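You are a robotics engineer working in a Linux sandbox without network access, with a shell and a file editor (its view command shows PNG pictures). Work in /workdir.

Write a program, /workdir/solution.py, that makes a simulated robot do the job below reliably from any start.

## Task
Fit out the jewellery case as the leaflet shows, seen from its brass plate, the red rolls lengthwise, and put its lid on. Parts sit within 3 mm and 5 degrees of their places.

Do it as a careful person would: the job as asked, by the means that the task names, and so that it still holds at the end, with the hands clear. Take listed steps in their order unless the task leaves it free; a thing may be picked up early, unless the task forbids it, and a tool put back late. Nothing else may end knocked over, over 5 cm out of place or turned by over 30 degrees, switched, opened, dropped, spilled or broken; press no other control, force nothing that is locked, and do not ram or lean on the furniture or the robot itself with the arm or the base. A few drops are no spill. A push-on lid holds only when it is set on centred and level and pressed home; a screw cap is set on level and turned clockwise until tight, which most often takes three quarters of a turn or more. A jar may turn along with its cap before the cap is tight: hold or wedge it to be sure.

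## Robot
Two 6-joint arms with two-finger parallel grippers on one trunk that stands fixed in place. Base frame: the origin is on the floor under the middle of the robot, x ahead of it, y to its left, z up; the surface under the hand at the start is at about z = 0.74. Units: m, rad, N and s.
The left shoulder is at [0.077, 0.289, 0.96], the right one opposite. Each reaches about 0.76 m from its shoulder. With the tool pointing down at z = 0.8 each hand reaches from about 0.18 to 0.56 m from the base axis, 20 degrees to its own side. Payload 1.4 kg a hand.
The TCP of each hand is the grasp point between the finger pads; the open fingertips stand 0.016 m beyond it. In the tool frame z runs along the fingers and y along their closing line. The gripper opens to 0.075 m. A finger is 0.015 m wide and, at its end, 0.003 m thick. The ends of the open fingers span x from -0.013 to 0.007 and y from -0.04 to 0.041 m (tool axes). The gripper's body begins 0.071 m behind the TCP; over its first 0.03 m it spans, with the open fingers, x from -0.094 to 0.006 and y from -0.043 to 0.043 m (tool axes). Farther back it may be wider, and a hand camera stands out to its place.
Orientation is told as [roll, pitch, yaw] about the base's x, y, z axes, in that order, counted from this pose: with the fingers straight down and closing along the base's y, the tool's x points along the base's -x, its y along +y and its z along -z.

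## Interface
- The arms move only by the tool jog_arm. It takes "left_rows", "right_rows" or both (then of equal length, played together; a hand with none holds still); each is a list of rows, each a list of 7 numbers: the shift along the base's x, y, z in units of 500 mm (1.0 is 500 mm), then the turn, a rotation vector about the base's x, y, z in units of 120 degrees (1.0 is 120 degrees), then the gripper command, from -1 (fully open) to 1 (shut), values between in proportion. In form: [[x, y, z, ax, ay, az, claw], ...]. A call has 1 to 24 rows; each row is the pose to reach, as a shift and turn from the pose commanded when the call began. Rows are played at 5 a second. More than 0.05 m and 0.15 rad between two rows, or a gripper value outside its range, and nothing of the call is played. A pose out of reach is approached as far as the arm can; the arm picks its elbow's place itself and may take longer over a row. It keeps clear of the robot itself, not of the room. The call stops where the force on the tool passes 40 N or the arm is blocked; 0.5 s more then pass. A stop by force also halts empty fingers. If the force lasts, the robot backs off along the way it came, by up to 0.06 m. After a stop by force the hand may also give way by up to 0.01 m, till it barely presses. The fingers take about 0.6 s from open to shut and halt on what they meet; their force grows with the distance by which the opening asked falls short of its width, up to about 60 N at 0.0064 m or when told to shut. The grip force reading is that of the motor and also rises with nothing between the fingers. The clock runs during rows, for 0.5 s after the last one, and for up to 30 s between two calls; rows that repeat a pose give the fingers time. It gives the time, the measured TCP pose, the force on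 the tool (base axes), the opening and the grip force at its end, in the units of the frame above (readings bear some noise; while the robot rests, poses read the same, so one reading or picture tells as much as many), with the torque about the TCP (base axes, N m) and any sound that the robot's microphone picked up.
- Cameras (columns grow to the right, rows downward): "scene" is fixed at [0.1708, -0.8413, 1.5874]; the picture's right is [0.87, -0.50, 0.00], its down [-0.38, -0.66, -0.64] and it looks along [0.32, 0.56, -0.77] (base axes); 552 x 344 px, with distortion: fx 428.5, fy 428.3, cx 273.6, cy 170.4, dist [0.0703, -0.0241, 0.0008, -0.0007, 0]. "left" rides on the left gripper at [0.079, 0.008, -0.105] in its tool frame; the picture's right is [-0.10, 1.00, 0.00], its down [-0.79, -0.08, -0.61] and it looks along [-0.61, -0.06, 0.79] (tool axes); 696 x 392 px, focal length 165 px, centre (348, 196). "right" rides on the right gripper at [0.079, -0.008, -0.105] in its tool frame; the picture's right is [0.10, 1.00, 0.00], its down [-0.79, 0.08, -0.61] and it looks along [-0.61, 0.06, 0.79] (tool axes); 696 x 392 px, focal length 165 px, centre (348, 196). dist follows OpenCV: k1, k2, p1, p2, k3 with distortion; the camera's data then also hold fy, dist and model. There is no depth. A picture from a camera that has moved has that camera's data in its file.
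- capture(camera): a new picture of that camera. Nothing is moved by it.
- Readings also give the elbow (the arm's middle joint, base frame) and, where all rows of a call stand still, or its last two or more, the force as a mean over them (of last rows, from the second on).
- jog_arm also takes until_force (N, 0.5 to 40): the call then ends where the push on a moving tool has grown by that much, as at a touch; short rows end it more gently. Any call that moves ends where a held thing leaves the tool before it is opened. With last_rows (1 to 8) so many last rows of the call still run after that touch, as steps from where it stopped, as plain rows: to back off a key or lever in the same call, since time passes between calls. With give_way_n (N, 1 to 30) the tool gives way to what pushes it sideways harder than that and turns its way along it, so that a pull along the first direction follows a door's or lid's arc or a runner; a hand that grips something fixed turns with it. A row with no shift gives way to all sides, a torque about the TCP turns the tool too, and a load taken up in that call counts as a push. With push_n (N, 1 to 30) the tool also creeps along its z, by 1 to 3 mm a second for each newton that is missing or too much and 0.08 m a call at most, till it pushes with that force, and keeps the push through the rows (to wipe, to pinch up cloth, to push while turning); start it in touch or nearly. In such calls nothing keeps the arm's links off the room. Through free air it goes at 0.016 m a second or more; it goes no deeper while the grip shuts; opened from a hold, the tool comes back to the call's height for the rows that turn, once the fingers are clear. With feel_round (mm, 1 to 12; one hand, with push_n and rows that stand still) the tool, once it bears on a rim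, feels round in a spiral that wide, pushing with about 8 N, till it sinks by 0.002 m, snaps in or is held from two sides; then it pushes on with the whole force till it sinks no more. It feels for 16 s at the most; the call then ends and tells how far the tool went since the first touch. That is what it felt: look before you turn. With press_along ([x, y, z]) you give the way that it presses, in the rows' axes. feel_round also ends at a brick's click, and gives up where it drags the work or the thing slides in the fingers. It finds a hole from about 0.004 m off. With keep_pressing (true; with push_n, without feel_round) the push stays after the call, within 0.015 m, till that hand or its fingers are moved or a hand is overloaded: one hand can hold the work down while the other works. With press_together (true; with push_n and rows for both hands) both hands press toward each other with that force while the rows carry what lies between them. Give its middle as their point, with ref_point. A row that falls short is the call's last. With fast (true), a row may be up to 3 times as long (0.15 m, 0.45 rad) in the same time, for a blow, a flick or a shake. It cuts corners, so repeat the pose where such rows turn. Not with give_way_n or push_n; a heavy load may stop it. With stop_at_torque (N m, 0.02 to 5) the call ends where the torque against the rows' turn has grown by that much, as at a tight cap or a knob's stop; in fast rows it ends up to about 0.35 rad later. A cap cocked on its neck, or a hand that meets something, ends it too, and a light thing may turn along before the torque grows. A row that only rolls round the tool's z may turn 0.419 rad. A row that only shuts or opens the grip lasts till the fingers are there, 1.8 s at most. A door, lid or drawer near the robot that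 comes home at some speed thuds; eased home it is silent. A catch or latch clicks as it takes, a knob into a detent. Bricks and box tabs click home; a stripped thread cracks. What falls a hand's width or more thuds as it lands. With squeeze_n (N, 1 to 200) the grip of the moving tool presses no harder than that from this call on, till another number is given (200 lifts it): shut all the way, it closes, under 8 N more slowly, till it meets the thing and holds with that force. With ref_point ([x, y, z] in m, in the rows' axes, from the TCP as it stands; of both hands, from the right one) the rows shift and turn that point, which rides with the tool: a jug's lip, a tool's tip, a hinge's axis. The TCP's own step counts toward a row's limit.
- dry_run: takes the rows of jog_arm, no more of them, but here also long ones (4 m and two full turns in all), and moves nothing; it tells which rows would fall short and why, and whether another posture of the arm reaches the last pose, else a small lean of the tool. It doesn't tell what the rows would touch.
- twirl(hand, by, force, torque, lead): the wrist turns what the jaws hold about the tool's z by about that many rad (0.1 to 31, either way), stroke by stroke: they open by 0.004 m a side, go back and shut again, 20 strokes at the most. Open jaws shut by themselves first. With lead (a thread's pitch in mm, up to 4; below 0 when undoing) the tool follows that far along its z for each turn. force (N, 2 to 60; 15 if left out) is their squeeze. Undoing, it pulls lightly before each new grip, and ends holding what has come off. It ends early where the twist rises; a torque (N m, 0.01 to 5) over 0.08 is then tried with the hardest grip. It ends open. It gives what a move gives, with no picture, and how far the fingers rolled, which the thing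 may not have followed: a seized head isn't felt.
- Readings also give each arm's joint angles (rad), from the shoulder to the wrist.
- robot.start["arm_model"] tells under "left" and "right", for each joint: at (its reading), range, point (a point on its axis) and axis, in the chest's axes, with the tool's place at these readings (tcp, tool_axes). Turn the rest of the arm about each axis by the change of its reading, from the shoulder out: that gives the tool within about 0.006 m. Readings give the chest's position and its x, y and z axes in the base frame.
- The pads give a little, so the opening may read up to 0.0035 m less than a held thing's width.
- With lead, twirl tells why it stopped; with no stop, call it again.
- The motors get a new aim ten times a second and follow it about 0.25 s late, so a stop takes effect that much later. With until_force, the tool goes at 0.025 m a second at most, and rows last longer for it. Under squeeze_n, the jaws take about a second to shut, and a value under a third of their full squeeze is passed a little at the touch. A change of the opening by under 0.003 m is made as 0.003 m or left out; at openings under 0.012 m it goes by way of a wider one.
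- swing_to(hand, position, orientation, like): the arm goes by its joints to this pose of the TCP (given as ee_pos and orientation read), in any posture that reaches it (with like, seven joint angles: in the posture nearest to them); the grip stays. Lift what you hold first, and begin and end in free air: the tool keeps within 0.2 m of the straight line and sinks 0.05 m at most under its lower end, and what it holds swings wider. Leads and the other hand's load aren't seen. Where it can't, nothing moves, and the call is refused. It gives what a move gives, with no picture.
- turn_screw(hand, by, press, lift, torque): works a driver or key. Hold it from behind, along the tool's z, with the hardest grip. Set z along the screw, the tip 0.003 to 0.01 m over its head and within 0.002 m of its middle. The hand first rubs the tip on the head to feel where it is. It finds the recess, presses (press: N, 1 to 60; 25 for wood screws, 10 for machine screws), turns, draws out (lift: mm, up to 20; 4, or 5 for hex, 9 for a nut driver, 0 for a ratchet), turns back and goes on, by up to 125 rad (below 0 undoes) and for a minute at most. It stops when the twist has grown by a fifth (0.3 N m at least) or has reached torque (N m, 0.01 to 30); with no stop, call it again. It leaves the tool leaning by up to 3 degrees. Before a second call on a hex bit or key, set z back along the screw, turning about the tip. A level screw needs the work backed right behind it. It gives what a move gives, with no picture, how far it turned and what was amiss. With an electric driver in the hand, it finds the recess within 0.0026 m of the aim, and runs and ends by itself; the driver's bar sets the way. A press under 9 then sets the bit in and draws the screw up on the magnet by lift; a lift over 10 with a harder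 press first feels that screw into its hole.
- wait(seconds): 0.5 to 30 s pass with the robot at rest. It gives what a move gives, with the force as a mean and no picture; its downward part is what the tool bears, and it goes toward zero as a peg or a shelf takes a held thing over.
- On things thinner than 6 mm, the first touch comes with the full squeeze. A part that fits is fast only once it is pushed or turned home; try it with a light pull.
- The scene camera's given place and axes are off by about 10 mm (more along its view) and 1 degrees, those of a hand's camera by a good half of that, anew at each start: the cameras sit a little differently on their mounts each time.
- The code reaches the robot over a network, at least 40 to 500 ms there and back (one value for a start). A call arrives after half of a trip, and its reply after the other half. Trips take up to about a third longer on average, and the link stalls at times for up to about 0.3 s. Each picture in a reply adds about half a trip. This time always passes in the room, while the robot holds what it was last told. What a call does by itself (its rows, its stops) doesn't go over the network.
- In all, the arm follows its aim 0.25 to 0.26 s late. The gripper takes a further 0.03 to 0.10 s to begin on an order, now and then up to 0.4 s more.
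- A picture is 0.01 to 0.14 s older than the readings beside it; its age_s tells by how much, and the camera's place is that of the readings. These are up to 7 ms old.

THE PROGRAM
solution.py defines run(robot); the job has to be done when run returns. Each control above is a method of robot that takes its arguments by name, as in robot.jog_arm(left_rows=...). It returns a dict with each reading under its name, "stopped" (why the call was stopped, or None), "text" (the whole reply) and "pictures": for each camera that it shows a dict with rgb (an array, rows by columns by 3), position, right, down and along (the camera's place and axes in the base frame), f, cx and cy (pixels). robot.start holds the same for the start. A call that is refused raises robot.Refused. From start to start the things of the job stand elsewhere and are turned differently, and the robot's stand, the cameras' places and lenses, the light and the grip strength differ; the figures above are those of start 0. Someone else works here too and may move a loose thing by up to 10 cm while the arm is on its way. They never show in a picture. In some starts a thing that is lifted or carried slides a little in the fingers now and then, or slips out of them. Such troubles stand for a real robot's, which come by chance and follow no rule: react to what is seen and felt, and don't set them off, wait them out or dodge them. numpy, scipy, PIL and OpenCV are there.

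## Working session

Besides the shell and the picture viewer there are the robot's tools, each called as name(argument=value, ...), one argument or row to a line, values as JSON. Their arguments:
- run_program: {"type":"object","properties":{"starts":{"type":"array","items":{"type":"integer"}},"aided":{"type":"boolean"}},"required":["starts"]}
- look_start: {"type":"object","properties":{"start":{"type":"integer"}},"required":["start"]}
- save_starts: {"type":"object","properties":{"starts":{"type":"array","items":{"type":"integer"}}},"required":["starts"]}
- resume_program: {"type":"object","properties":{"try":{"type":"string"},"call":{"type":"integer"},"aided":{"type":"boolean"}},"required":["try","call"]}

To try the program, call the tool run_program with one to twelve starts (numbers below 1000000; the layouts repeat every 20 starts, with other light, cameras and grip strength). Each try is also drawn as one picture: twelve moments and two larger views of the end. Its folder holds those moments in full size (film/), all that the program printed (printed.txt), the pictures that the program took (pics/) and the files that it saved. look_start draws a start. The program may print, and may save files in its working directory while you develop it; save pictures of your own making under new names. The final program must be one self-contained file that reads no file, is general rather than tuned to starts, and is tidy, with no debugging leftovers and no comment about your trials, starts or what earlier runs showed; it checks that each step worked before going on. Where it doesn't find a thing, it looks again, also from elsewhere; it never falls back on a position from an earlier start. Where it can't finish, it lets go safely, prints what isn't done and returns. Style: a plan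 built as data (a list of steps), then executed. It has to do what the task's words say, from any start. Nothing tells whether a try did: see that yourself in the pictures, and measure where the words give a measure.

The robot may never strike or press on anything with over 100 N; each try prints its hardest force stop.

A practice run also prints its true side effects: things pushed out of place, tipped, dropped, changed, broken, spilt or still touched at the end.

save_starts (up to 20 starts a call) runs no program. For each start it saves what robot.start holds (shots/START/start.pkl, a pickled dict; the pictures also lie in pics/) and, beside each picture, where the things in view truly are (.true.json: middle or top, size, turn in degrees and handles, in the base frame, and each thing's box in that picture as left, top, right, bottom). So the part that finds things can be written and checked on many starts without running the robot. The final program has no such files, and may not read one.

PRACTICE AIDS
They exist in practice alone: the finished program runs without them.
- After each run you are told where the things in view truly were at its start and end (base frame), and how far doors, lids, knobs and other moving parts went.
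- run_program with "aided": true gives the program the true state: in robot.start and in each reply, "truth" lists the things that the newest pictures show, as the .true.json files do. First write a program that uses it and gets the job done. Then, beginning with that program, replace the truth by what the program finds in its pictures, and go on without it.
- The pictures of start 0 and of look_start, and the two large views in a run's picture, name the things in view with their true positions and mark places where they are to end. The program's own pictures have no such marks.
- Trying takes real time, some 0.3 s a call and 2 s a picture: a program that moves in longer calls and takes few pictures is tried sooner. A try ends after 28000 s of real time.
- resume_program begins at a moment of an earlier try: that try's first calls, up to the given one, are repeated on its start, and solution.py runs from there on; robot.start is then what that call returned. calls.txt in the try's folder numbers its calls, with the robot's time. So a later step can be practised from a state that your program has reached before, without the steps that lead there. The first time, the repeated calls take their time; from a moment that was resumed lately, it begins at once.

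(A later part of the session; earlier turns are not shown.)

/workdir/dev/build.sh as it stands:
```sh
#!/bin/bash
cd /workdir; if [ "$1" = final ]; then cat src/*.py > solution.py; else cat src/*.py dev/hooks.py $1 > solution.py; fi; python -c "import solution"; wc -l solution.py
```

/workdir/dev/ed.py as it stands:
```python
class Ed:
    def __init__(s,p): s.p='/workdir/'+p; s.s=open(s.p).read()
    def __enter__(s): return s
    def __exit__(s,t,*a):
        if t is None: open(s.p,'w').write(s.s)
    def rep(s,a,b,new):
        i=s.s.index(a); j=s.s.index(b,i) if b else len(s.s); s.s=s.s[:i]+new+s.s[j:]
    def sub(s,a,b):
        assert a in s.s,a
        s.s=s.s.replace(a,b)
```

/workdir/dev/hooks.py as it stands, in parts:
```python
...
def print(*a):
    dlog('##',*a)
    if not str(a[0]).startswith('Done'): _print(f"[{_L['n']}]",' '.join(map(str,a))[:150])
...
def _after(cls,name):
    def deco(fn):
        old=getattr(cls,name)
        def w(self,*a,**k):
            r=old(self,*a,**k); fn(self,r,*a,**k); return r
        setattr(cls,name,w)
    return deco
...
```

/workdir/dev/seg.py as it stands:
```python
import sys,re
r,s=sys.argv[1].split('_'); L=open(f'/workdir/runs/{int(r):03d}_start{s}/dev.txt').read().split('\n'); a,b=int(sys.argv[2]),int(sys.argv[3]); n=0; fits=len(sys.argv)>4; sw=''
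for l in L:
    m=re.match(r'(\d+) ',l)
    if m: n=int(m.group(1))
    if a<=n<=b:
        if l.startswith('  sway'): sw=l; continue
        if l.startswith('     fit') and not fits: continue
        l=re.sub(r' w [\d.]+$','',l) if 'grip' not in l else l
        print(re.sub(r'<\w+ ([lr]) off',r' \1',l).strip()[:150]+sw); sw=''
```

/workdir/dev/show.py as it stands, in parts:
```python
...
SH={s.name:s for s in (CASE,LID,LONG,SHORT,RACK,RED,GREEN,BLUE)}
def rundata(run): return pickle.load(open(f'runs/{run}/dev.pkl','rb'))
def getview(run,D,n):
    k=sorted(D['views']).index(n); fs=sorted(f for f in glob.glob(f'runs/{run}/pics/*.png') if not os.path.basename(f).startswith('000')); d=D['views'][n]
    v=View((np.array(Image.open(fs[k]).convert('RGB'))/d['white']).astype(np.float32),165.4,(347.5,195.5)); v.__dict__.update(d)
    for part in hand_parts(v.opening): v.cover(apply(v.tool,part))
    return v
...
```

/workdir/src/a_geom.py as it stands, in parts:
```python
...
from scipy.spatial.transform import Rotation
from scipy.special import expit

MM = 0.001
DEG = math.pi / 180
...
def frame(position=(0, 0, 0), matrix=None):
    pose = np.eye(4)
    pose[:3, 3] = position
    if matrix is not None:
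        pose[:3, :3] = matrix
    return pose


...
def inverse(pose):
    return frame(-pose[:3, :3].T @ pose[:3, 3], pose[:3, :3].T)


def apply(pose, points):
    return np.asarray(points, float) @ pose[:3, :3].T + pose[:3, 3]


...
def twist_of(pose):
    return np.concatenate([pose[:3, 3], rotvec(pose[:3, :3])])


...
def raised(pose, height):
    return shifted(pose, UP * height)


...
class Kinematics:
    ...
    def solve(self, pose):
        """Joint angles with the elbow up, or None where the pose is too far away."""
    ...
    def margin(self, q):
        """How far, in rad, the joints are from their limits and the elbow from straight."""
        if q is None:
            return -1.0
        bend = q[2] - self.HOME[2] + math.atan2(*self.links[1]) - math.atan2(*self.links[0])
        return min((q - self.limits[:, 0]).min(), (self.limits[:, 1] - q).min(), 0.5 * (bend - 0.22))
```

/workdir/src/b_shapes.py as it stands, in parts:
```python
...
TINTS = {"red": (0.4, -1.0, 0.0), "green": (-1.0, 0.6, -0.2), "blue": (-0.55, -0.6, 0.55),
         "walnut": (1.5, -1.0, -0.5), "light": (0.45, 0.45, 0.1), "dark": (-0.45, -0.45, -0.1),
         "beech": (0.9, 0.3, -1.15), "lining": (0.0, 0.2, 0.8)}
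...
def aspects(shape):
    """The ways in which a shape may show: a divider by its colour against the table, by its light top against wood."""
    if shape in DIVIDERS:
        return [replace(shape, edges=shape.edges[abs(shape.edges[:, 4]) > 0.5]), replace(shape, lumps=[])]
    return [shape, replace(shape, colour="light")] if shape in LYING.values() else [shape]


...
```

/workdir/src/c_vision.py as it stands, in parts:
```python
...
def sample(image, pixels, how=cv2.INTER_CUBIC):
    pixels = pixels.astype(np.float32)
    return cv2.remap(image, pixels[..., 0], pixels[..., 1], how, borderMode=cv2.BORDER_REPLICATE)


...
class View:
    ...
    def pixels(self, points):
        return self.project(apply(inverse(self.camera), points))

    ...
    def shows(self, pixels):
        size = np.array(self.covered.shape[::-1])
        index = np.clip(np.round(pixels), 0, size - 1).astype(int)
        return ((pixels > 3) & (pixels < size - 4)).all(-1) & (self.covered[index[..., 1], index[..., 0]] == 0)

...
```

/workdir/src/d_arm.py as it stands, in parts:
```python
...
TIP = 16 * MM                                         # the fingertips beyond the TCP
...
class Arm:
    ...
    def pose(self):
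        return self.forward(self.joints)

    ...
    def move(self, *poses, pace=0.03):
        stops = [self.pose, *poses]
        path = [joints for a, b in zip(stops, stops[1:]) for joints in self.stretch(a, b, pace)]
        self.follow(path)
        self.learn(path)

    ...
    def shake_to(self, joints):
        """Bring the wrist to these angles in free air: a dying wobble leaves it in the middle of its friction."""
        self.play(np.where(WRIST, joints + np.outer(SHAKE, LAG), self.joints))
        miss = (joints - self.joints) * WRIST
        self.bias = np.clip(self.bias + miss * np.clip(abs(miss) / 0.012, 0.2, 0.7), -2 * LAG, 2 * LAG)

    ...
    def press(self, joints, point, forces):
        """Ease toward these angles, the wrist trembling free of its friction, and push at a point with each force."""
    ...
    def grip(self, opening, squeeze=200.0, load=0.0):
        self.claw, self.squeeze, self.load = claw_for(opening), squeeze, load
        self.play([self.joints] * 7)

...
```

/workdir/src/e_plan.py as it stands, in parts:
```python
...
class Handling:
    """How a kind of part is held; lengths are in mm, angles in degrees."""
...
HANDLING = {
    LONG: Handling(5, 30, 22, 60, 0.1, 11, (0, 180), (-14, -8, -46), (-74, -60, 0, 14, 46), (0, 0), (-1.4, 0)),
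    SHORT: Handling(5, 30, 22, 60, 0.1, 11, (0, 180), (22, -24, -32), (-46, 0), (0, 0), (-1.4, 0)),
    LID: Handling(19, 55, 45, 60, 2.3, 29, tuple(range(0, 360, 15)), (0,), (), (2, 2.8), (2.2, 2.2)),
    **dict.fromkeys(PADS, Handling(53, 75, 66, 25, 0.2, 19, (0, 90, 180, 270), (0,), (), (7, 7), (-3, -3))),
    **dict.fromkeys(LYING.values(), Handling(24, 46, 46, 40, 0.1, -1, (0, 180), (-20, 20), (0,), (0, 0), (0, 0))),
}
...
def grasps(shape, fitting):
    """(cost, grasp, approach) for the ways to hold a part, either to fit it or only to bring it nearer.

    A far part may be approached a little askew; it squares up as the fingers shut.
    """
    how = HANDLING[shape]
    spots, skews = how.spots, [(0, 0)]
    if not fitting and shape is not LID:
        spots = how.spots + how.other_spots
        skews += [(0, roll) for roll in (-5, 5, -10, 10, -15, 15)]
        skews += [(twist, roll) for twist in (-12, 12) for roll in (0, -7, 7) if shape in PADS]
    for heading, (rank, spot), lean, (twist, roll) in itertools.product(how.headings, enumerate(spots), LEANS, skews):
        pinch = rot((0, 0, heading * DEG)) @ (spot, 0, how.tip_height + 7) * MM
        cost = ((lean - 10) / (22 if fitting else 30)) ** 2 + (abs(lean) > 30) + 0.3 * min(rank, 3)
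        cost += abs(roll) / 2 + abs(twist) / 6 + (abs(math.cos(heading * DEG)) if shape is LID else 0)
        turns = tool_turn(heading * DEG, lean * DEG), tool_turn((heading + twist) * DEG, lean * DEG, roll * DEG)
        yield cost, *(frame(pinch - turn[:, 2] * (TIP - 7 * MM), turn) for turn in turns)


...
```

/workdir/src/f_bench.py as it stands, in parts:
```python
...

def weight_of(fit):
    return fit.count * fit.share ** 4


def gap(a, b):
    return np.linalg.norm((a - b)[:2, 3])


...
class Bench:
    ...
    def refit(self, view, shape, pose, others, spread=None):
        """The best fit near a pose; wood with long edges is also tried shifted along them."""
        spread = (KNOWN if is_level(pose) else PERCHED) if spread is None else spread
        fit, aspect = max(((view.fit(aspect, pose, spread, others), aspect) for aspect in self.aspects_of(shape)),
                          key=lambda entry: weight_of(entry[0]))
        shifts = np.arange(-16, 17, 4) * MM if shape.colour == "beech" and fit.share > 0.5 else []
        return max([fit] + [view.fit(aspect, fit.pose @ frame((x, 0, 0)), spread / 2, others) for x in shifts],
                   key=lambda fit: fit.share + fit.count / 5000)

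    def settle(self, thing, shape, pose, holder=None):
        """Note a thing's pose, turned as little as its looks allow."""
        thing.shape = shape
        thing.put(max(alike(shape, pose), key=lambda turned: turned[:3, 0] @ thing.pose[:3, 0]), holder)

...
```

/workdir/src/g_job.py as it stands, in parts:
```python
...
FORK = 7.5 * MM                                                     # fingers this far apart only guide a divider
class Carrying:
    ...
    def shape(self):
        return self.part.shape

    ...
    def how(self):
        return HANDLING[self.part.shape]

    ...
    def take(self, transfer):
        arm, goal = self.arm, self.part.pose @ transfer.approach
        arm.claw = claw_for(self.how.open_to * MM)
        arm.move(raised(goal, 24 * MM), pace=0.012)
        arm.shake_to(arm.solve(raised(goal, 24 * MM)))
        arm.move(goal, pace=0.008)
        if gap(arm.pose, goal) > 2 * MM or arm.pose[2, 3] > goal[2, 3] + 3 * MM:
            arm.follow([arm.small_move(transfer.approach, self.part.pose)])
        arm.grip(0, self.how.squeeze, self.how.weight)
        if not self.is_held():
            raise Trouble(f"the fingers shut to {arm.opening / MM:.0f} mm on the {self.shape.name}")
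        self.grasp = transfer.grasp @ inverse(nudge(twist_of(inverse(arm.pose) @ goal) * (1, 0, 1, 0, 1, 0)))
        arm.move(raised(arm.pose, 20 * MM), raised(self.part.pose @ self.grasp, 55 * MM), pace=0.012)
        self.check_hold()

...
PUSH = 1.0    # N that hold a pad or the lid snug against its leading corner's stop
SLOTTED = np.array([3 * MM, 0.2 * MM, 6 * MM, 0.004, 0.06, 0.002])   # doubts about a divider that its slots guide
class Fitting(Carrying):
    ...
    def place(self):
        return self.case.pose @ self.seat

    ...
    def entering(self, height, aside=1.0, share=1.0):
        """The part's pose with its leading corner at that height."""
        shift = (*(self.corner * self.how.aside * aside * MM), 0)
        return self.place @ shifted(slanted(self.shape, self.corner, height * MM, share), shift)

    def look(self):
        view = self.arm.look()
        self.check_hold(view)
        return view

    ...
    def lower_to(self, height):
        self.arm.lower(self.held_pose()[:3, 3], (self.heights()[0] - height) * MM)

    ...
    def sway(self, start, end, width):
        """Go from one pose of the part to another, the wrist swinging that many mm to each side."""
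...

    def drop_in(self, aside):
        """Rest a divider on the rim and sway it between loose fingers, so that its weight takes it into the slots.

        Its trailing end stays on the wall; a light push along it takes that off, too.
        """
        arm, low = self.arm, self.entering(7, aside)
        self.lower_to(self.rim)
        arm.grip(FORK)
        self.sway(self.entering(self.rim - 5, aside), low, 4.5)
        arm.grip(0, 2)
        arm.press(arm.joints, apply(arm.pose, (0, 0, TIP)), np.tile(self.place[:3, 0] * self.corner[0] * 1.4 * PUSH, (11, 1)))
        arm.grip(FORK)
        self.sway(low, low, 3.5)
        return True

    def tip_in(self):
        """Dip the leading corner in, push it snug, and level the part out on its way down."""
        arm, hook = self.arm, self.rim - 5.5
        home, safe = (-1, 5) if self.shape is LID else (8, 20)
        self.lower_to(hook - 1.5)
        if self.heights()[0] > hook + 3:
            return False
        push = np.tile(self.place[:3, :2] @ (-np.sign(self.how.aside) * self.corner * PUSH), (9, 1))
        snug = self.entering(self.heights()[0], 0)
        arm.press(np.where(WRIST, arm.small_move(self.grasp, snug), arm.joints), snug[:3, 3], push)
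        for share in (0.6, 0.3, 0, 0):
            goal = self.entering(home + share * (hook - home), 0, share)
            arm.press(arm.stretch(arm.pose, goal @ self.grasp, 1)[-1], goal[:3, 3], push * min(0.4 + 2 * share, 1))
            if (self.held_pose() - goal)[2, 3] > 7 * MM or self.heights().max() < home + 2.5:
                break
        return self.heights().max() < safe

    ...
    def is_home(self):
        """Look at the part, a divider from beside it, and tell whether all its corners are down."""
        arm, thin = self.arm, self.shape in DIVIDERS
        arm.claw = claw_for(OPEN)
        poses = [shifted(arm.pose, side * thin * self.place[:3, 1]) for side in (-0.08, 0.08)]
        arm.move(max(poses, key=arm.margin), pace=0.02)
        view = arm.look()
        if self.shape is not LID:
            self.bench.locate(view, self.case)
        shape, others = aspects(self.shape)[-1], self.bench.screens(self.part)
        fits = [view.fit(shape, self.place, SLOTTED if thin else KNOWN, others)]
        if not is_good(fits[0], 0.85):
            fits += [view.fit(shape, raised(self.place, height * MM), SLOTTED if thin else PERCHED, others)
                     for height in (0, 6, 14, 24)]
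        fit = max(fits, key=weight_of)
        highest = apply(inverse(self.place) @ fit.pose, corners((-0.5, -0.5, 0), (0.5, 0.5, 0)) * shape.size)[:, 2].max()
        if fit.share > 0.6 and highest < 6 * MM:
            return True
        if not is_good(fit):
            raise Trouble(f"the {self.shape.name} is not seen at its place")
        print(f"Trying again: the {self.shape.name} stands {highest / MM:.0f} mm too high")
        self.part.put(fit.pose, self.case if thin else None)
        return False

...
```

View /workdir/v/a.png

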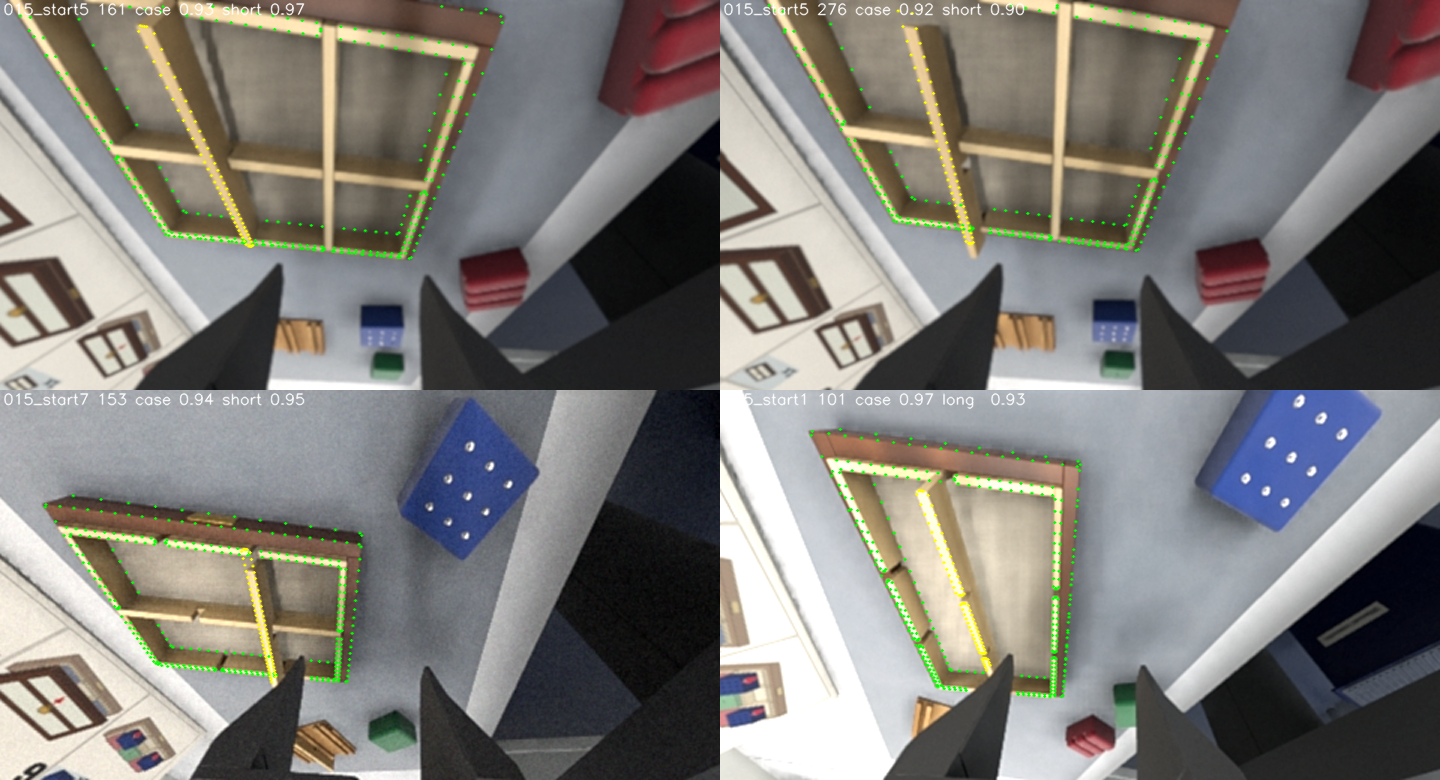

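```bash
cd /workdir; cat > dev/t13.py <<'E'
from show import *
import re
def profile(view,shape,pose):
    xs=np.arange(-150,151)*MM
    P=lambda y: view.pixels(apply(pose,np.stack([xs,np.full_like(xs,y*MM),np.full_like(xs,24*MM)],-1)))
    L=lambda y: np.log(sample(view.image,P(y)[None],cv2.INTER_LINEAR)[0]@np.array(TINTS['light'])+10)
    c=L(0)-np.maximum(L(4.5),L(-4.5))
    s=(np.clip(c/0.15,0,1)-0.5)*view.shows(P(0))
    n=int(shape.size[0]/MM)//2*2+1
    tot=np.convolve(s,np.ones(n),'same')-0.02*abs(xs/MM)
    return xs[tot.argmax()]
for run in sorted(glob.glob('runs/015*')):
    run=run[5:]; D=rundata(run); T=open(f'runs/{run}/dev.txt').read()
    for m in re.finditer(r'(\d+) look is_home\S* TRUE centre \[(.*)\] yaw (\S+) tilt (\S+)',T):
        n=int(m.group(1)); tr=np.array(m.group(2).split(),float)
        F=[f for f in D['fits'] if f['n']==n and 'divider' in f['name']]
        if not F or tr[2]<3: continue
        v=getview(run,D,n); place=F[0]['guess']; shape=aspects(SH[F[0]['name']])[-1]; others=F[0]['others']
        fit=max([v.fit(shape,raised(place,h*MM),SLOTTED,others) for h in (0,6,14,24)],key=weight_of)
        f2=max([fit]+[v.fit(shape,fit.pose@frame((x*MM,0,0)),SLOTTED/2,others) for x in range(-44,45,4)],key=lambda f:f.share+f.count/5000)
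        dx=profile(v,shape,fit.pose); f3=v.fit(shape,fit.pose@frame((dx,0,0)),SLOTTED/3,others)
        o=lambda f: '%5.1f %4.1f %5.1f (%.2f)'%(*(twist_of(inverse(place)@f.pose)[[0,2]]*1e3+[12*twist_of(inverse(place)@f.pose)[4],0]),twist_of(inverse(place)@f.pose)[4]/DEG,f.share)
        print(run[4:],n,shape.name[:5],'true',tr[[0,2]],m.group(4),'|',o(fit),'|',o(f2),'|',o(f3))
E
python dev/t13.py
```

```text
start1 73 long  true [4.1 8.7] 5 |   4.4  9.0  -4.5 (0.95) |   4.4  9.0  -4.5 (0.95) |   4.3  8.9  -4.5 (0.95)
start1 101 long  true [-0.7 12.7] 8 |   2.6 16.1 -10.2 (0.93) |   2.6 16.1 -10.2 (0.93) |   2.7 16.1 -10.2 (0.93)
start1 129 long  true [-6.8  8.7] 5 |  -3.9 12.4   2.7 (0.94) |  -4.0 12.3   2.8 (0.95) |  -4.1 12.3   2.7 (0.91)
start1 159 long  true [-7.3  8.7] 5 |  -5.7 10.1   3.4 (0.96) |  -5.7 10.1   3.4 (0.97) |  -5.7 10.1   3.4 (0.96)
start14 79 long  true [3.  8.7] 5 |   3.1  8.3  -5.4 (1.00) |   3.1  8.3  -5.4 (1.00) |   3.1  8.2  -5.4 (1.00)
start4 64 long  true [1.4 8.7] 5 |   1.4  8.3  -5.0 (0.99) |   1.4  8.3  -5.0 (0.99) |   1.4  8.3  -5.0 (0.99)
start5 161 short true [ 1.  11.7] 10 |   0.8 12.3  10.0 (0.97) |   0.8 12.3  10.0 (0.97) |   0.8 12.3  10.0 (0.97)
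start5 188 short true [ 1.  12.7] 11 |   0.7 13.1  11.3 (0.96) |   0.7 13.1  11.3 (0.96) |   0.7 13.1  11.4 (0.96)
start5 219 short true [ 6.6 12.7] 4 |   5.3 14.6  -3.0 (1.00) |   5.3 14.6  -3.0 (1.00) |   5.4 14.6  -3.0 (1.00)
start5 246 short true [ 8.6 12.7] 4 |   7.5 14.2  -3.1 (1.00) |   7.5 14.2  -3.1 (1.00) |   7.5 14.2  -3.1 (1.00)
start5 276 short true [13.6 13.7] 4 |   5.3 14.4  -3.1 (0.92) |  12.8 14.8  -3.0 (1.00) |  12.8 14.8  -3.0 (1.00)
start5 307 short true [16.1 13.7] 4 |   3.9 13.3  -3.3 (0.92) |  14.5 14.2  -3.4 (1.00) |  14.6 14.1  -3.4 (1.00)
start5 335 short true [18.2 13.7] 4 |   4.9 14.3  -3.1 (0.85) |  16.9 15.0  -3.1 (1.00) |  16.9 14.9  -3.1 (1.00)
start5 365 short true [11.6 13.7] 4 |   1.5 13.5  -3.6 (0.89) |  10.0 14.1  -3.6 (1.00) |  10.0 14.1  -3.6 (1.00)
start5 393 short true [15.6 13.7] 4 |   3.2 13.8  -3.0 (0.90) |  15.1 14.5  -3.1 (1.00) |  15.1 14.5  -3.1 (1.00)
start5 421 short true [14.1 13.7] 4 |   3.7 11.1  -4.8 (0.90) |  14.2 12.3  -4.9 (1.00) |  14.2 12.3  -4.9 (1.00)
start5 451 short true [13.1 13.7] 4 |   2.9 14.0  -3.1 (0.89) |  11.3 14.7  -3.1 (1.00) |  11.3 14.7  -3.1 (1.00)
start7 126 short true [-1.7 12.7] 12 |  -0.0 14.9 -12.4 (1.00) |  -0.0 14.9 -12.4 (1.00) |  -0.0 14.9 -12.4 (1.00)
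start7 153 short true [-10.9  13.7] 4 |   5.8 13.9   1.1 (0.95) |  -6.9 14.2   0.8 (1.00) |  -7.4 14.2   1.2 (0.98)
start7 181 short true [-10.   12.7] 4 |   4.9 13.5   2.4 (0.92) |  -7.0 14.0   2.6 (1.00) |  -6.7 14.0   2.4 (1.00)
start7 210 short true [-12.8  13.7] 4 |   4.4 12.9   2.6 (0.92) | -11.1 13.6   2.7 (1.00) | -11.1 13.6   2.7 (1.00)
start7 238 short true [-15.   13.7] 4 |   5.6 13.8   1.2 (0.92) | -11.1 14.3   0.8 (0.98) | -11.6 14.2   1.2 (0.98)
start7 267 short true [-17.2  13.7] 4 |  -0.1 14.5   1.0 (0.88) | -13.4 14.7   1.2 (1.00) | -13.3 14.7   1.1 (1.00)
start7 295 short true [-22.3  13.7] 4 |   5.6 13.9   1.0 (0.85) | -20.5 14.4   1.7 (1.00) | -20.0 14.4   1.3 (1.00)
start7 322 short true [-27.4  14.7] 4 |   4.8 12.9   1.7 (0.81) | -25.6 13.8   2.0 (1.00) | -25.6 13.8   1.9 (1.00)
start7 350 short true [-32.   14.7] 4 |   6.0 14.0   0.7 (0.79) | -29.2 14.5   0.9 (1.00) | -29.0 14.5   0.8 (1.00)
start7 381 short true [-37.1  14.7] 4 |   5.4 13.7   1.4 (0.77) | -34.0 14.6   1.3 (1.00) | -33.9 14.6   1.2 (1.00)
start7 409 short true [-41.2  15.7] 4 |   5.6 13.8   1.4 (0.77) | -37.4 14.8   0.7 (1.00) | -37.9 14.9   1.1 (1.00)
```

```bash
cd /workdir; grep -n -B14 "fingers shut" runs/015_start*/dev.txt | grep -v "fit\|settle" | cut -c6-170 | sed 's/dev.txt//'; grep -n -B6 "not reach" runs/015_start*/dev.txt | grep -v "fit\|settle" | cut -c6-190| sed 's/dev.txt//'
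```

```text
015_start1/-323-===== short divider cpu 30
015_start1/-324-plan right cost 9.2 lean [  0. -39.] head 180 part [542.1 91.7 747.7 | 0.4 0.9 -100.1] spot False
015_start1/-325-215 approach<attempt r tip [26.8  1.6 68.4] F [-1 -1 -1] w 74.5
015_start1/-326-216 look approach<attempt TRUE centre [ -86.9 -182.6   -1.3] yaw 66 tilt 0
015_start1/-331-217 take<attempt r tip [27.9 -2.8 37.1] F [-2 -2  0] w 29.7
015_start1/-332-218 shake_to<take r tip [26.6 -2.5 39.4] F [1 0 0] w 29.7
015_start1/-333-219 take<attempt r tip [27.4 -2.4 12.6] F [-5 -3  0] w 29.7
015_start1/-334-220 take<attempt r tip [27.5 -0.9 12.5] F [ 0 -1 -1] w 29.7
015_start1/-335-221 grip<take r tip [27.8 -0.5 12.7] F [-2 -1  0] w 17.1
015_start1/:336:## Trying again: the fingers shut to 17 mm on the short divider

015_start1/-351-plan left cost 7.2 lean [ 0. 10.] head 180 part [543.2 88.8 746.4 | 0.4 1.1 -99.8] spot [359.1 122.1 740.0 | 0.0 0.0 180.0]
015_start1/-352-233 approach<attempt l tip [-22.9   2.   69.8] F [-6  2  0] w 74.9
015_start1/-353-234 look approach<attempt TRUE centre [ -87.2 -183.6   -1.3] yaw 65 tilt 0
015_start1/-358-235 take<attempt l tip [-21.3  -1.7  28.9] F [-2  0  0] w 30.4
015_start1/-359-236 shake_to<take l tip [-21.3   0.2  28.9] F [-1  1  0] w 30.4
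015_start1/-360-237 take<attempt l tip [-20.9  -2.7   6.2] F [-4  1 -1] w 30.4
015_start1/-361-238 take<attempt l tip [-21.   -1.9   6.5] F [-4  0  0] w 30.4
015_start1/-362-239 grip<take l tip [-20.8  -2.1   6.5] F [2 0 0] w 17.1
015_start1/:363:## Trying again: the fingers shut to 17 mm on the short divider

015_start1/-377-plan left cost 8.7 lean [0. 0.] head 180 part [542.0 88.7 746.3 | 0.2 0.1 -99.9] spot [359.1 122.1 740.0 | 0.0 0.0 180.0]
015_start1/-378-250 approach<attempt l tip [-22.8   1.8  72.1] F [ 1 -1  1] w 74.5
015_start1/-379-251 look approach<attempt TRUE centre [ -85.2 -184.1   -1.3] yaw 66 tilt 0
015_start1/-384-252 take<attempt l tip [-22.1  -4.   25.4] F [-4  1 -1] w 30.1
015_start1/-385-253 shake_to<take l tip [-21.7  -1.8  26.9] F [-1  0  1] w 30.1
015_start1/-386-254 take<attempt l tip [-22.2  -4.3   2.8] F [-2  1  0] w 30.1
015_start1/-387-255 take<attempt l tip [-22.3  -4.1   3.2] F [ 0  0 -1] w 30.1
015_start1/-388-256 grip<take l tip [-22.   -3.8   3.2] F [-2  0  0] w 17.5
015_start1/:389:## Trying again: the fingers shut to 18 mm on the short divider

015_start11/-117-===== short divider cpu 29
015_start11/-118-plan right cost 7.7 lean [  0. -30.] head 180 part [526.5 51.6 744.6 | -0.1 -0.2 -95.4] spot False
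015_start11/-119-79 approach<attempt r tip [30.6  1.  68.9] F [-3 -2 -1] w 74.4
015_start11/-120-80 look approach<attempt TRUE centre [ 267.  -116.3   -1.3] yaw -17 tilt 0
015_start11/-125-81 take<attempt r tip [29.3 -1.  32.7] F [0 0 0] w 29.8
015_start11/-126-82 shake_to<take r tip [27.5  1.3 33.7] F [-2 -1  0] w 29.8
015_start11/-127-83 take<attempt r tip [30.  -2.1 10.8] F [-4 -1  0] w 29.8
015_start11/-128-84 take<attempt r tip [29.2 -2.1 11.4] F [1 0 0] w 29.8
015_start11/-129-85 grip<take r tip [29.6 -2.  11. ] F [0 0 0] w 17.0
015_start11/:130:## Trying again: the fingers shut to 17 mm on the short divider

015_start3/-121-73 park<approach r [241.8 -519.9 960.0 | -0.3 -0.8 -33.9] F [-2  1 -2] w 75.0
015_start3/-122-75 approach<attempt l tip [-23.5  -4.3  56.5] F [-4  0 -2] w 75.0
015_start3/-123-76 look approach<attempt TRUE centre [ 75.4 257.8  -1.3] yaw 86 tilt 0
015_start3/-131-77 take<attempt l tip [-24.6  -3.8  26.8] F [-3  0  0] w 30.5
015_start3/-132-78 shake_to<take l tip [-24.2  -0.6  28.2] F [ 1 -1  0] w 30.5
015_start3/-133-79 take<attempt l tip [-21.9  -1.5   4.7] F [-4  1  0] w 30.5
015_start3/-134-80 grip<take l tip [-22.2  -1.6   4.6] F [-4  1  0] w 17.4
015_start3/:135:## Trying again: the fingers shut to 17 mm on the short divider

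015_start3/-216-===== short divider cpu 32
015_start3/-217-plan left cost 10.8 lean [-10.  -0.] head 180 part [578.1 119.9 743.8 | 0.5 -0.1 -100.9] spot [391.3 18.6 740.0 | 0.0 0.0 180.0]
015_start3/-218-141 park<approach r [243.7 -520.1 959.4 | -0.2 -0.2 -35.2] F [-1  2 -1] w 74.8
015_start3/-219-143 approach<attempt l tip [-22.4   0.2  58.1] F [-4  1 -1] w 75.0
015_start3/-220-144 look approach<attempt TRUE centre [113.8 315.1  -1.3] yaw 87 tilt 0
015_start3/-225-145 take<attempt l tip [-22.8   0.4  33. ] F [-4  1 -1] w 29.7
015_start3/-226-146 shake_to<take l tip [-23.   -1.4  33.5] F [-2  0  0] w 29.7
015_start3/-227-147 take<attempt l tip [-22.9  -0.6   6.8] F [ 4 -1 -1] w 29.7
015_start3/-228-148 grip<take l tip [-23.3  -0.2   6.7] F [ 3 -1  1] w 17.6
015_start3/:229:## Trying again: the fingers shut to 18 mm on the short divider
015_start11/-60-34 take<attempt l tip [-69.6  -4.9  25.6] F [-5  1  0] w 30.2
015_start11/-61-35 shake_to<take l tip [-68.3  -5.1  26.1] F [-3  1  1] w 30.2
015_start11/-62-36 take<attempt l tip [-69.7  -5.8   4.8] F [-4  1  1] w 30.2
015_start11/-63-37 take<attempt l tip [-70.2  -1.7   6.8] F [-1  1  0] w 30.2
015_start11/-64-38 grip<take l tip [-69.2  -2.    7.7] F [-4  1  1] w 4.1
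015_start11/:65:## Trying again: the left arm does not reach [0.6 0.1 0.8]

015_start3/-64-32 take<attempt r tip [70.2 -1.  32. ] F [2 1 0] w 30.0
015_start3/-65-33 shake_to<take r tip [68.5  0.5 35.4] F [-5 -3  0] w 30.0
015_start3/-66-34 take<attempt r tip [66.9  3.2 16.6] F [-7 -3  2] w 30.0
015_start3/-67-35 take<attempt r tip [68.5  4.3 13.9] F [-3 -2  0] w 30.0
015_start3/-68-36 grip<take r tip [63.  10.3 29.1] F [-6 -3  2] w 4.1
015_start3/:69:## Trying again: the right arm does not reach [0.6 0.  0.8]

015_start3/-250-162 take<attempt l tip [-24.7  -3.4  26.8] F [ 2  0 -1] w 30.2
015_start3/-251-163 shake_to<take l tip [-23.5  -1.3  26.9] F [-1  1  0] w 30.2
015_start3/-252-164 take<attempt l tip [-24.7  -6.5   5.2] F [-2  1  1] w 30.2
015_start3/-253-165 take<attempt l tip [-22.5   1.6  14.2] F [-2  1  0] w 30.2
015_start3/-254-166 grip<take l tip [-21.5   1.1  14.3] F [ 3 -2  1] w 4.1
015_start3/:255:## Trying again: the left arm does not reach [0.6 0.1 0.8]
```

```bash
cd /workdir; python dev/seg.py 15_3 28 48 f; grep -n "^ *3[4-7] " runs/015_start3/calls.txt | cut -c1-200; grep -h "^plan" runs/015_start*/dev.txt | awk '{print $2,$4,$6,$7,$8}' | sort -k2 -n -r | head -20
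```

```text
28 look_from<calibrate r [428.2 -125.6 879.8 | 5.2 -5.0 85.2] F [ 0  0 -1]
29 look look_from<calibrate
mount 1.0 [1.1 -2.6 -1.6 | 0.1 -0.3 -0.3]
mount 1.0 [1.1 -2.6 6.3 | 0.1 -0.3 -0.3]
mount 1.0 [1.1 -2.5 -9.6 | 0.1 -0.3 -0.3]
## Done: find the case and its parts
left [ 16.5  11.4 -28.    7.2   3.4  15.3] [-0.7 0.2 -1.0 | 0.0 0.1 -0.1]
right [-28.9  -2.7   9.8  17.4 -13.2   3. ] [0.4 0.0 -1.6 | -0.1 0.1 0.0]
case [429.2 -151.5 740.1 | 0.2 0.2 -97.5]
lid [505.9 -411.4 742.8 | 0.6 0.1 80.3]
rack [574.2 117.4 739.9 | 0.1 0.1 -102.0]
red pad [251.3 -212.0 736.8 | 0.3 0.2 50.7]
red pad [394.3 170.9 737.1 | -0.1 0.2 119.3]
green cushion [268.5 96.1 736.5 | 0.0 -0.0 8.1]
blue pad [555.5 -165.8 737.7 | 0.1 0.0 2.9]
blue pad [327.9 -385.0 735.1 | 0.0 0.0 43.6]
short divider [535.1 125.7 744.9 | 0.1 0.1 -102.0]
short divider [574.2 117.4 744.9 | 0.1 0.1 -102.0]
long divider [613.3 109.1 744.9 | 0.1 0.1 -102.0]
brass [(-1, 0.76, 23), (-1, 0.89, 22), (-1, 0.88, 19), (-1, 0.65, 13), (-1, 0.08, 8), (-1, 1.0, 105)]
## Done: find the brass plate
===== long divider cpu 28
plan right cost 9.2 lean [-11.  -43.5] head 184 part [613.3 109.1 744.9 | 0.1 0.1 -102.0] spot [391.3 48.6 740.0 | -0.0 -0.0 -135.0]
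30 approach<attempt r tip [70.1 -0.  58.4] F [ 0  0 -1]
31 look approach<attempt TRUE centre [-283.5  152.2   -1.3] yaw -5 tilt 0
fit* 31 rack 0.79/161 d [-7.3 2.7 3.1 | -0.3 0.7 0.6]
fit rack 0.76/156 d [-17.0 1.3 3.5 | -0.0 0.5 -1.6]
fit rack 0.64/130 d [-15.7 -0.6 3.5 | -0.3 0.0 -1.7]
fit rack 0.71/137 d [13.6 2.1 0.6 | -0.5 -2.4 -0.0]
fit rack 0.70/125 d [-13.4 -2.5 1.0 | -0.0 2.3 0.1]
fit* 31 rack 0.78/159 d [-1.6 -0.2 -0.4 | -0.1 0.1 0.1]
settle rack [578.4 124.0 743.1 | 0.5 0.8 -101.4] None
fit* 31 long divider 0.94/150 d [-1.3 0.8 -0.5 | 0.1 0.3 -0.5]
settle long divider [618.6 117.2 747.4 | 0.8 0.9 -101.9] rack
32 take<attempt r tip [70.2 -1.  32. ] F [2 1 0]
33 shake_to<take r tip [68.5  0.5 35.4] F [-5 -3  0]
34 take<attempt r tip [66.9  3.2 16.6] F [-7 -3  2]
35 take<attempt r tip [68.5  4.3 13.9] F [-3 -2  0]
36 grip<take r tip [63.  10.3 29.1] F [-6 -3  2] w 4.1
## Trying again: the right arm does not reach [0.6 0.  0.8]
37 carry r [-219.3 -45.9 18.7 | -0.6 -2.2 -36.7] h 22.2 15.3 F [-1 -2 -2]
38 set_down r [-225.7 -39.5 2.6 | 0.1 -0.6 -37.0] h 3.5 1.7 F [ 0  0 -1]
39 shake_to r [-232.1 -35.3 9.3 | 0.2 1.2 -37.2] h 7.4 11.3 F [0 0 0]
40 lower r [-225.5 -40.2 -10.2 | -0.5 -0.9 -37.2] h -8.7 -11.7 F [-2 -1  1]
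41 relax r [-225.5 -39.9 -9.9 | -0.5 -0.9 -37.3] h -8.4 -11.5 F [0 0 0]
42 grip r [-226.0 -39.8 -9.3 | -0.4 -0.8 -37.2] h -8.0 -10.6 F [ 1  2 -1] w 8.0
43 relax r [-225.9 -39.6 -9.3 | -0.4 -0.8 -37.2] h -8.0 -10.6 F [ 0  1 -1]
44 grip r [-225.9 -39.5 -9.2 | -0.4 -0.8 -37.2] h -7.9 -10.6 F [0 0 1] w 44.9
45 rise<let_go r tip [55.9  0.5 92.2] F [1 0 0]
plan right cost 0.5 lean [  0. -17.] head 180 part [419.2 77.4 740.0 | -0.0 -0.0 -134.8] spot False
46 approach<attempt r tip [ 9.7 -1.  67.9] F [-3 -4  0]
47 look approach<attempt TRUE centre [-224.1  -39.6   -6.3] yaw -37 tilt 0
fit* 47 long divider 0.99/284 d [0.0 -1.3 1.4 | -0.5 0.7 -0.0]
settle long divider [418.2 78.3 741.4 | 0.6 0.9 -134.8] None
48 take<attempt r tip [11.5 -0.6 37.1] F [2 1 0]
34:34 112.0 s jog_arm
35:35 113.8 s jog_arm
36:36 116.0 s jog_arm
37:37 121.6 s jog_arm
right 11.0 [ 0. -44.]
left 10.9 [10. 0.] head
left 10.8 [-10. -0.] head
right 9.9 [ 0. -44.]
left 9.9 [ 15.7 -29.3]
right 9.5 [ 0. -44.]
right 9.5 [ 0. -44.]
right 9.2 [-11. -43.5] head
right 9.2 [ 0. -39.]
left 8.7 [0. 0.] head
left 8.0 [ 0. -10.]
right 7.7 [ 0. -30.]
left 7.2 [ 0. 10.]
right 7.1 [ 0. -30.]
right 6.6 [ -5.4 -38.9]
right 6.4 [ -5.5 -43.9]
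left 6.4 [ 0. -24.]
left 5.7 [ 0. -24.]
left 4.8 [ 0. -17.]
right 3.6 [-0. 20.] head
```

```bash
cd /workdir; cat > dev/takes.py <<'E'
import sys,re,glob
for f in sorted(glob.glob(f'/workdir/runs/{int(sys.argv[1]):03d}_*/dev.txt')):
    out=[];row=[];kind=''
    for l in open(f):
        if l.startswith('====='): kind=l.split()[1]
        m=re.match(r'\d+ (take<attempt|shake_to<take|grip<take) (\w) tip \[(.*?)\]',l)
        if m and kind in sys.argv[2:]:
            x=m.group(3).split(); row.append('%.0f'%float(x[2]))
            if m.group(1).startswith('grip'): out.append(m.group(2)+':'+'>'.join(row)); row=[]
    print(f.split('/')[-2][4:],'  '.join(out))
E
python dev/takes.py 15 long short;python dev/takes.py 15 red green blue lid
```

```text
start1 r:31>32>7>9>8  r:36>36>12>12  r:34>36>12>14  r:32>32>12>12  r:34>34>10>11  r:36>36>12>13  r:35>35>13>13  r:37>39>13>12>13  l:29>29>6>6>6  l:25>27>3>3>3  l:25>25>10>12>11  r:35>36>12>14
start11 l:26>26>5>7>8  r:30>30>8>9>8  r:33>34>11>11>11  l:32>31>10>12>12  r:32>32>7>8>8  r:40>42>16>16>17
start14 l:32>32>10>11>10  r:35>35>11>11>11  r:34>34>12>12  r:38>40>11>11  l:36>38>13>14  r:38>38>14>14
start3 r:32>35>17>14>29  r:37>38>11>12  l:27>28>5>5  l:29>29>8>9>9  r:31>31>10>10  l:33>34>7>7  l:27>27>5>14>14  r:33>34>11>11
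start4 r:36>36>4>7>7  r:37>37>14>15  r:36>36>11>11  r:37>38>12>14>14  r:37>36>11>12>12  r:36>36>14>14
start5 l:27>27>5>7>7  r:33>33>7>8>8  l:35>35>12>12>12  l:34>34>10>10  r:34>35>12>12  r:34>35>10>10  r:34>39>15>11>11  r:36>36>13>13  r:34>34>11>11>11  r:36>36>14>14  r:36>36>12>12>13  r:38>38>12>12>13  r:34>35>11>11>11  r:38>38>16>17>17  r:35>35>10>8>8
start7 l:32>32>11>11  r:30>30>6>7>7  l:36>36>12>12  r:33>32>9>12>12  r:33>33>10>10  r:34>34>11>11  r:34>35>11>11  r:33>33>10>10  r:34>35>11>11>11  r:35>35>10>10>10  r:35>34>11>11  r:34>34>10>10  r:34>34>10>10>11  r:33>33>11>11
start9 l:29>29>7>13>12  r:30>30>9>9>9  l:32>33>11>11  r:33>33>10>11  l:33>33>10>10>10  r:35>35>10>10
start1 r:41>41>18>21>22  r:42>41>16>20>20  r:42>43>20>20  r:41>41>17>19>19  r:44>44>19>19  r:52>52>30>31
start11 r:44>45>22>22  r:42>42>19>19  r:42>42>19>19  r:38>38>19>19>19  r:40>40>18>18  r:51>52>31>32
start14 r:37>37>25>25>26  r:44>43>26>24>23  r:43>43>20>20  r:42>42>18>18  r:45>45>21>21  r:53>53>28>28>28  r:53>53>29>29
start3 r:43>43>20>19>20  r:40>40>18>18  r:43>42>20>20  r:41>41>18>20>20  r:42>44>21>21>22  r:52>53>30>31
start4 r:44>46>20>20  r:43>43>17>20>20  r:45>45>21>21  r:43>43>18>18  r:40>40>19>19  r:39>39>22>27  r:52>52>30>30
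start5 
start7 
start9 r:43>43>20>20  r:39>39>17>21>21  r:44>44>20>20  r:40>40>18>23>23  r:43>43>18>22>22  r:54>54>33>30>30
```

```bash
cd /workdir/dev; python - <<'E'
from ed import Ed
with Ed('src/g_job.py') as e:
    e.sub('''        arm.move(raised(goal, 24 * MM), pace=0.012)
        arm.shake_to(arm.solve(raised(goal, 24 * MM)))
        arm.move(goal, pace=0.008)
        if gap(arm.pose, goal) > 2 * MM or arm.pose[2, 3] > goal[2, 3] + 3 * MM:
''','''        above = raised(goal, 24 * MM)
        arm.move(above, pace=0.012)
        arm.shake_to(arm.solve(above))
        arm.move(raised(goal, 0.6 * (above - arm.pose)[2, 3]), pace=0.008)
        if gap(arm.pose, goal) > 2 * MM or abs(arm.pose - goal)[2, 3] > 3 * MM:
''')
    e.sub('''        arm.move(raised(arm.pose, 20 * MM), raised(self.part.pose @ self.grasp, 55 * MM), pace=0.012)
''','''        lift = raised(arm.pose, 20 * MM), raised(goal, 55 * MM)
        arm.move(*(pose for pose in lift if arm.margin(pose) > 0), pace=0.012)
''')
    e.rep('    def drop_in(self, aside):','    def tip_in(self):','''    def drop_in(self, aside):
        """Rest a divider on the rim and sway it between loose fingers, so that its weight takes it into the slots.

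        It may still hang on the wall or beside its notch; a light push along it, each way in turn, frees it.
        """
        arm, low = self.arm, self.entering(6, aside)
        self.lower_to(self.rim)
        arm.grip(FORK)
        self.sway(self.entering(self.rim - 5, aside), low, 4.5)
        steps = np.arange(1, 19)
        for way in (self.corner[0], -self.corner[0]):
            forces = np.column_stack([way * np.minimum(0.5 + steps / 14, 1.5), 0.7 * np.sin(steps * math.pi / 3)])
            arm.grip(0, 2)
            arm.press(arm.joints, apply(arm.pose, (0, 0, TIP)), PUSH * forces @ self.place[:3, :2].T)
            arm.grip(FORK)
            self.sway(low, low, 3.5)
        return True

''')
    e.sub('''        fit = max(fits, key=weight_of)
        highest =''','''        fit = slide(view, shape, max(fits, key=weight_of), SLOTTED, others)
        highest =''')
with Ed('src/f_bench.py') as e:
    e.sub('''        """The best fit near a pose; wood with long edges is also tried shifted along them."""''','''        """The best fit near a pose."""''')
    e.rep('        shifts = np.arange(-16, 17, 4)','    def settle(','''        return slide(view, aspect, fit, spread, others)

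''')
    e.sub('''def weight_of(fit):''','''def slide(view, shape, fit, spread, others):
    """Long edges of beech fit nearly as well when shifted along themselves: find the best such shift."""
    shifts = np.arange(-24, 25, 4) * MM if shape.paint[0][0] == "beech" and fit.share > 0.5 else []
    return max([fit] + [view.fit(shape, fit.pose @ frame((x, 0, 0)), spread / 2, others) for x in shifts],
               key=lambda fit: fit.share + fit.count / 5000)


def weight_of(fit):''')
with Ed('src/e_plan.py') as e:
    e.sub('''(spot, 0, how.tip_height + 7) * MM''','''(spot, 0, how.tip_height + 7 * (math.cos(lean * DEG) + abs(math.sin(lean * DEG)))) * MM''')
    e.sub('LONG: Handling(5, 30, 22, 60, 0.1, 11,','LONG: Handling(5, 30, 22, 60, 0.1, 11.5,')
    e.sub('SHORT: Handling(5, 30, 22, 60, 0.1, 11,','SHORT: Handling(5, 30, 22, 60, 0.1, 11.5,')
    e.sub('60, 2.3, 29,','60, 2.3, 27.5,')
    e.sub('25, 0.2, 19,','25, 0.2, 17.5,')
    e.sub('40, 0.1, -1,','40, 0.1, -1.5,')
with Ed('src/a_geom.py') as e:
    e.sub('from scipy.special import expit\n','')
E
cd /workdir; sed -n '/def drop_in/,/def tip_in/p' src/g_job.py | tail -5; sed -n '/def refit/,/def settle/p' src/f_bench.py
cat > dev/divonly.py <<'E'
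@_after(Fitting,'sway')
def _(s,r,*a): s.arm.look()
_mp=make_plan
def make_plan(): p=_mp(); return p[:5]+p[-1:]
E
bash dev/build.sh dev/divonly.py
```

```text
            arm.grip(FORK)
            self.sway(low, low, 3.5)
        return True

    def tip_in(self):
    def refit(self, view, shape, pose, others, spread=None):
        """The best fit near a pose."""
        spread = (KNOWN if is_level(pose) else PERCHED) if spread is None else spread
        fit, aspect = max(((view.fit(aspect, pose, spread, others), aspect) for aspect in self.aspects_of(shape)),
                          key=lambda entry: weight_of(entry[0]))
        return slide(view, aspect, fit, spread, others)

    def settle(self, thing, shape, pose, holder=None):
1800 solution.py
```

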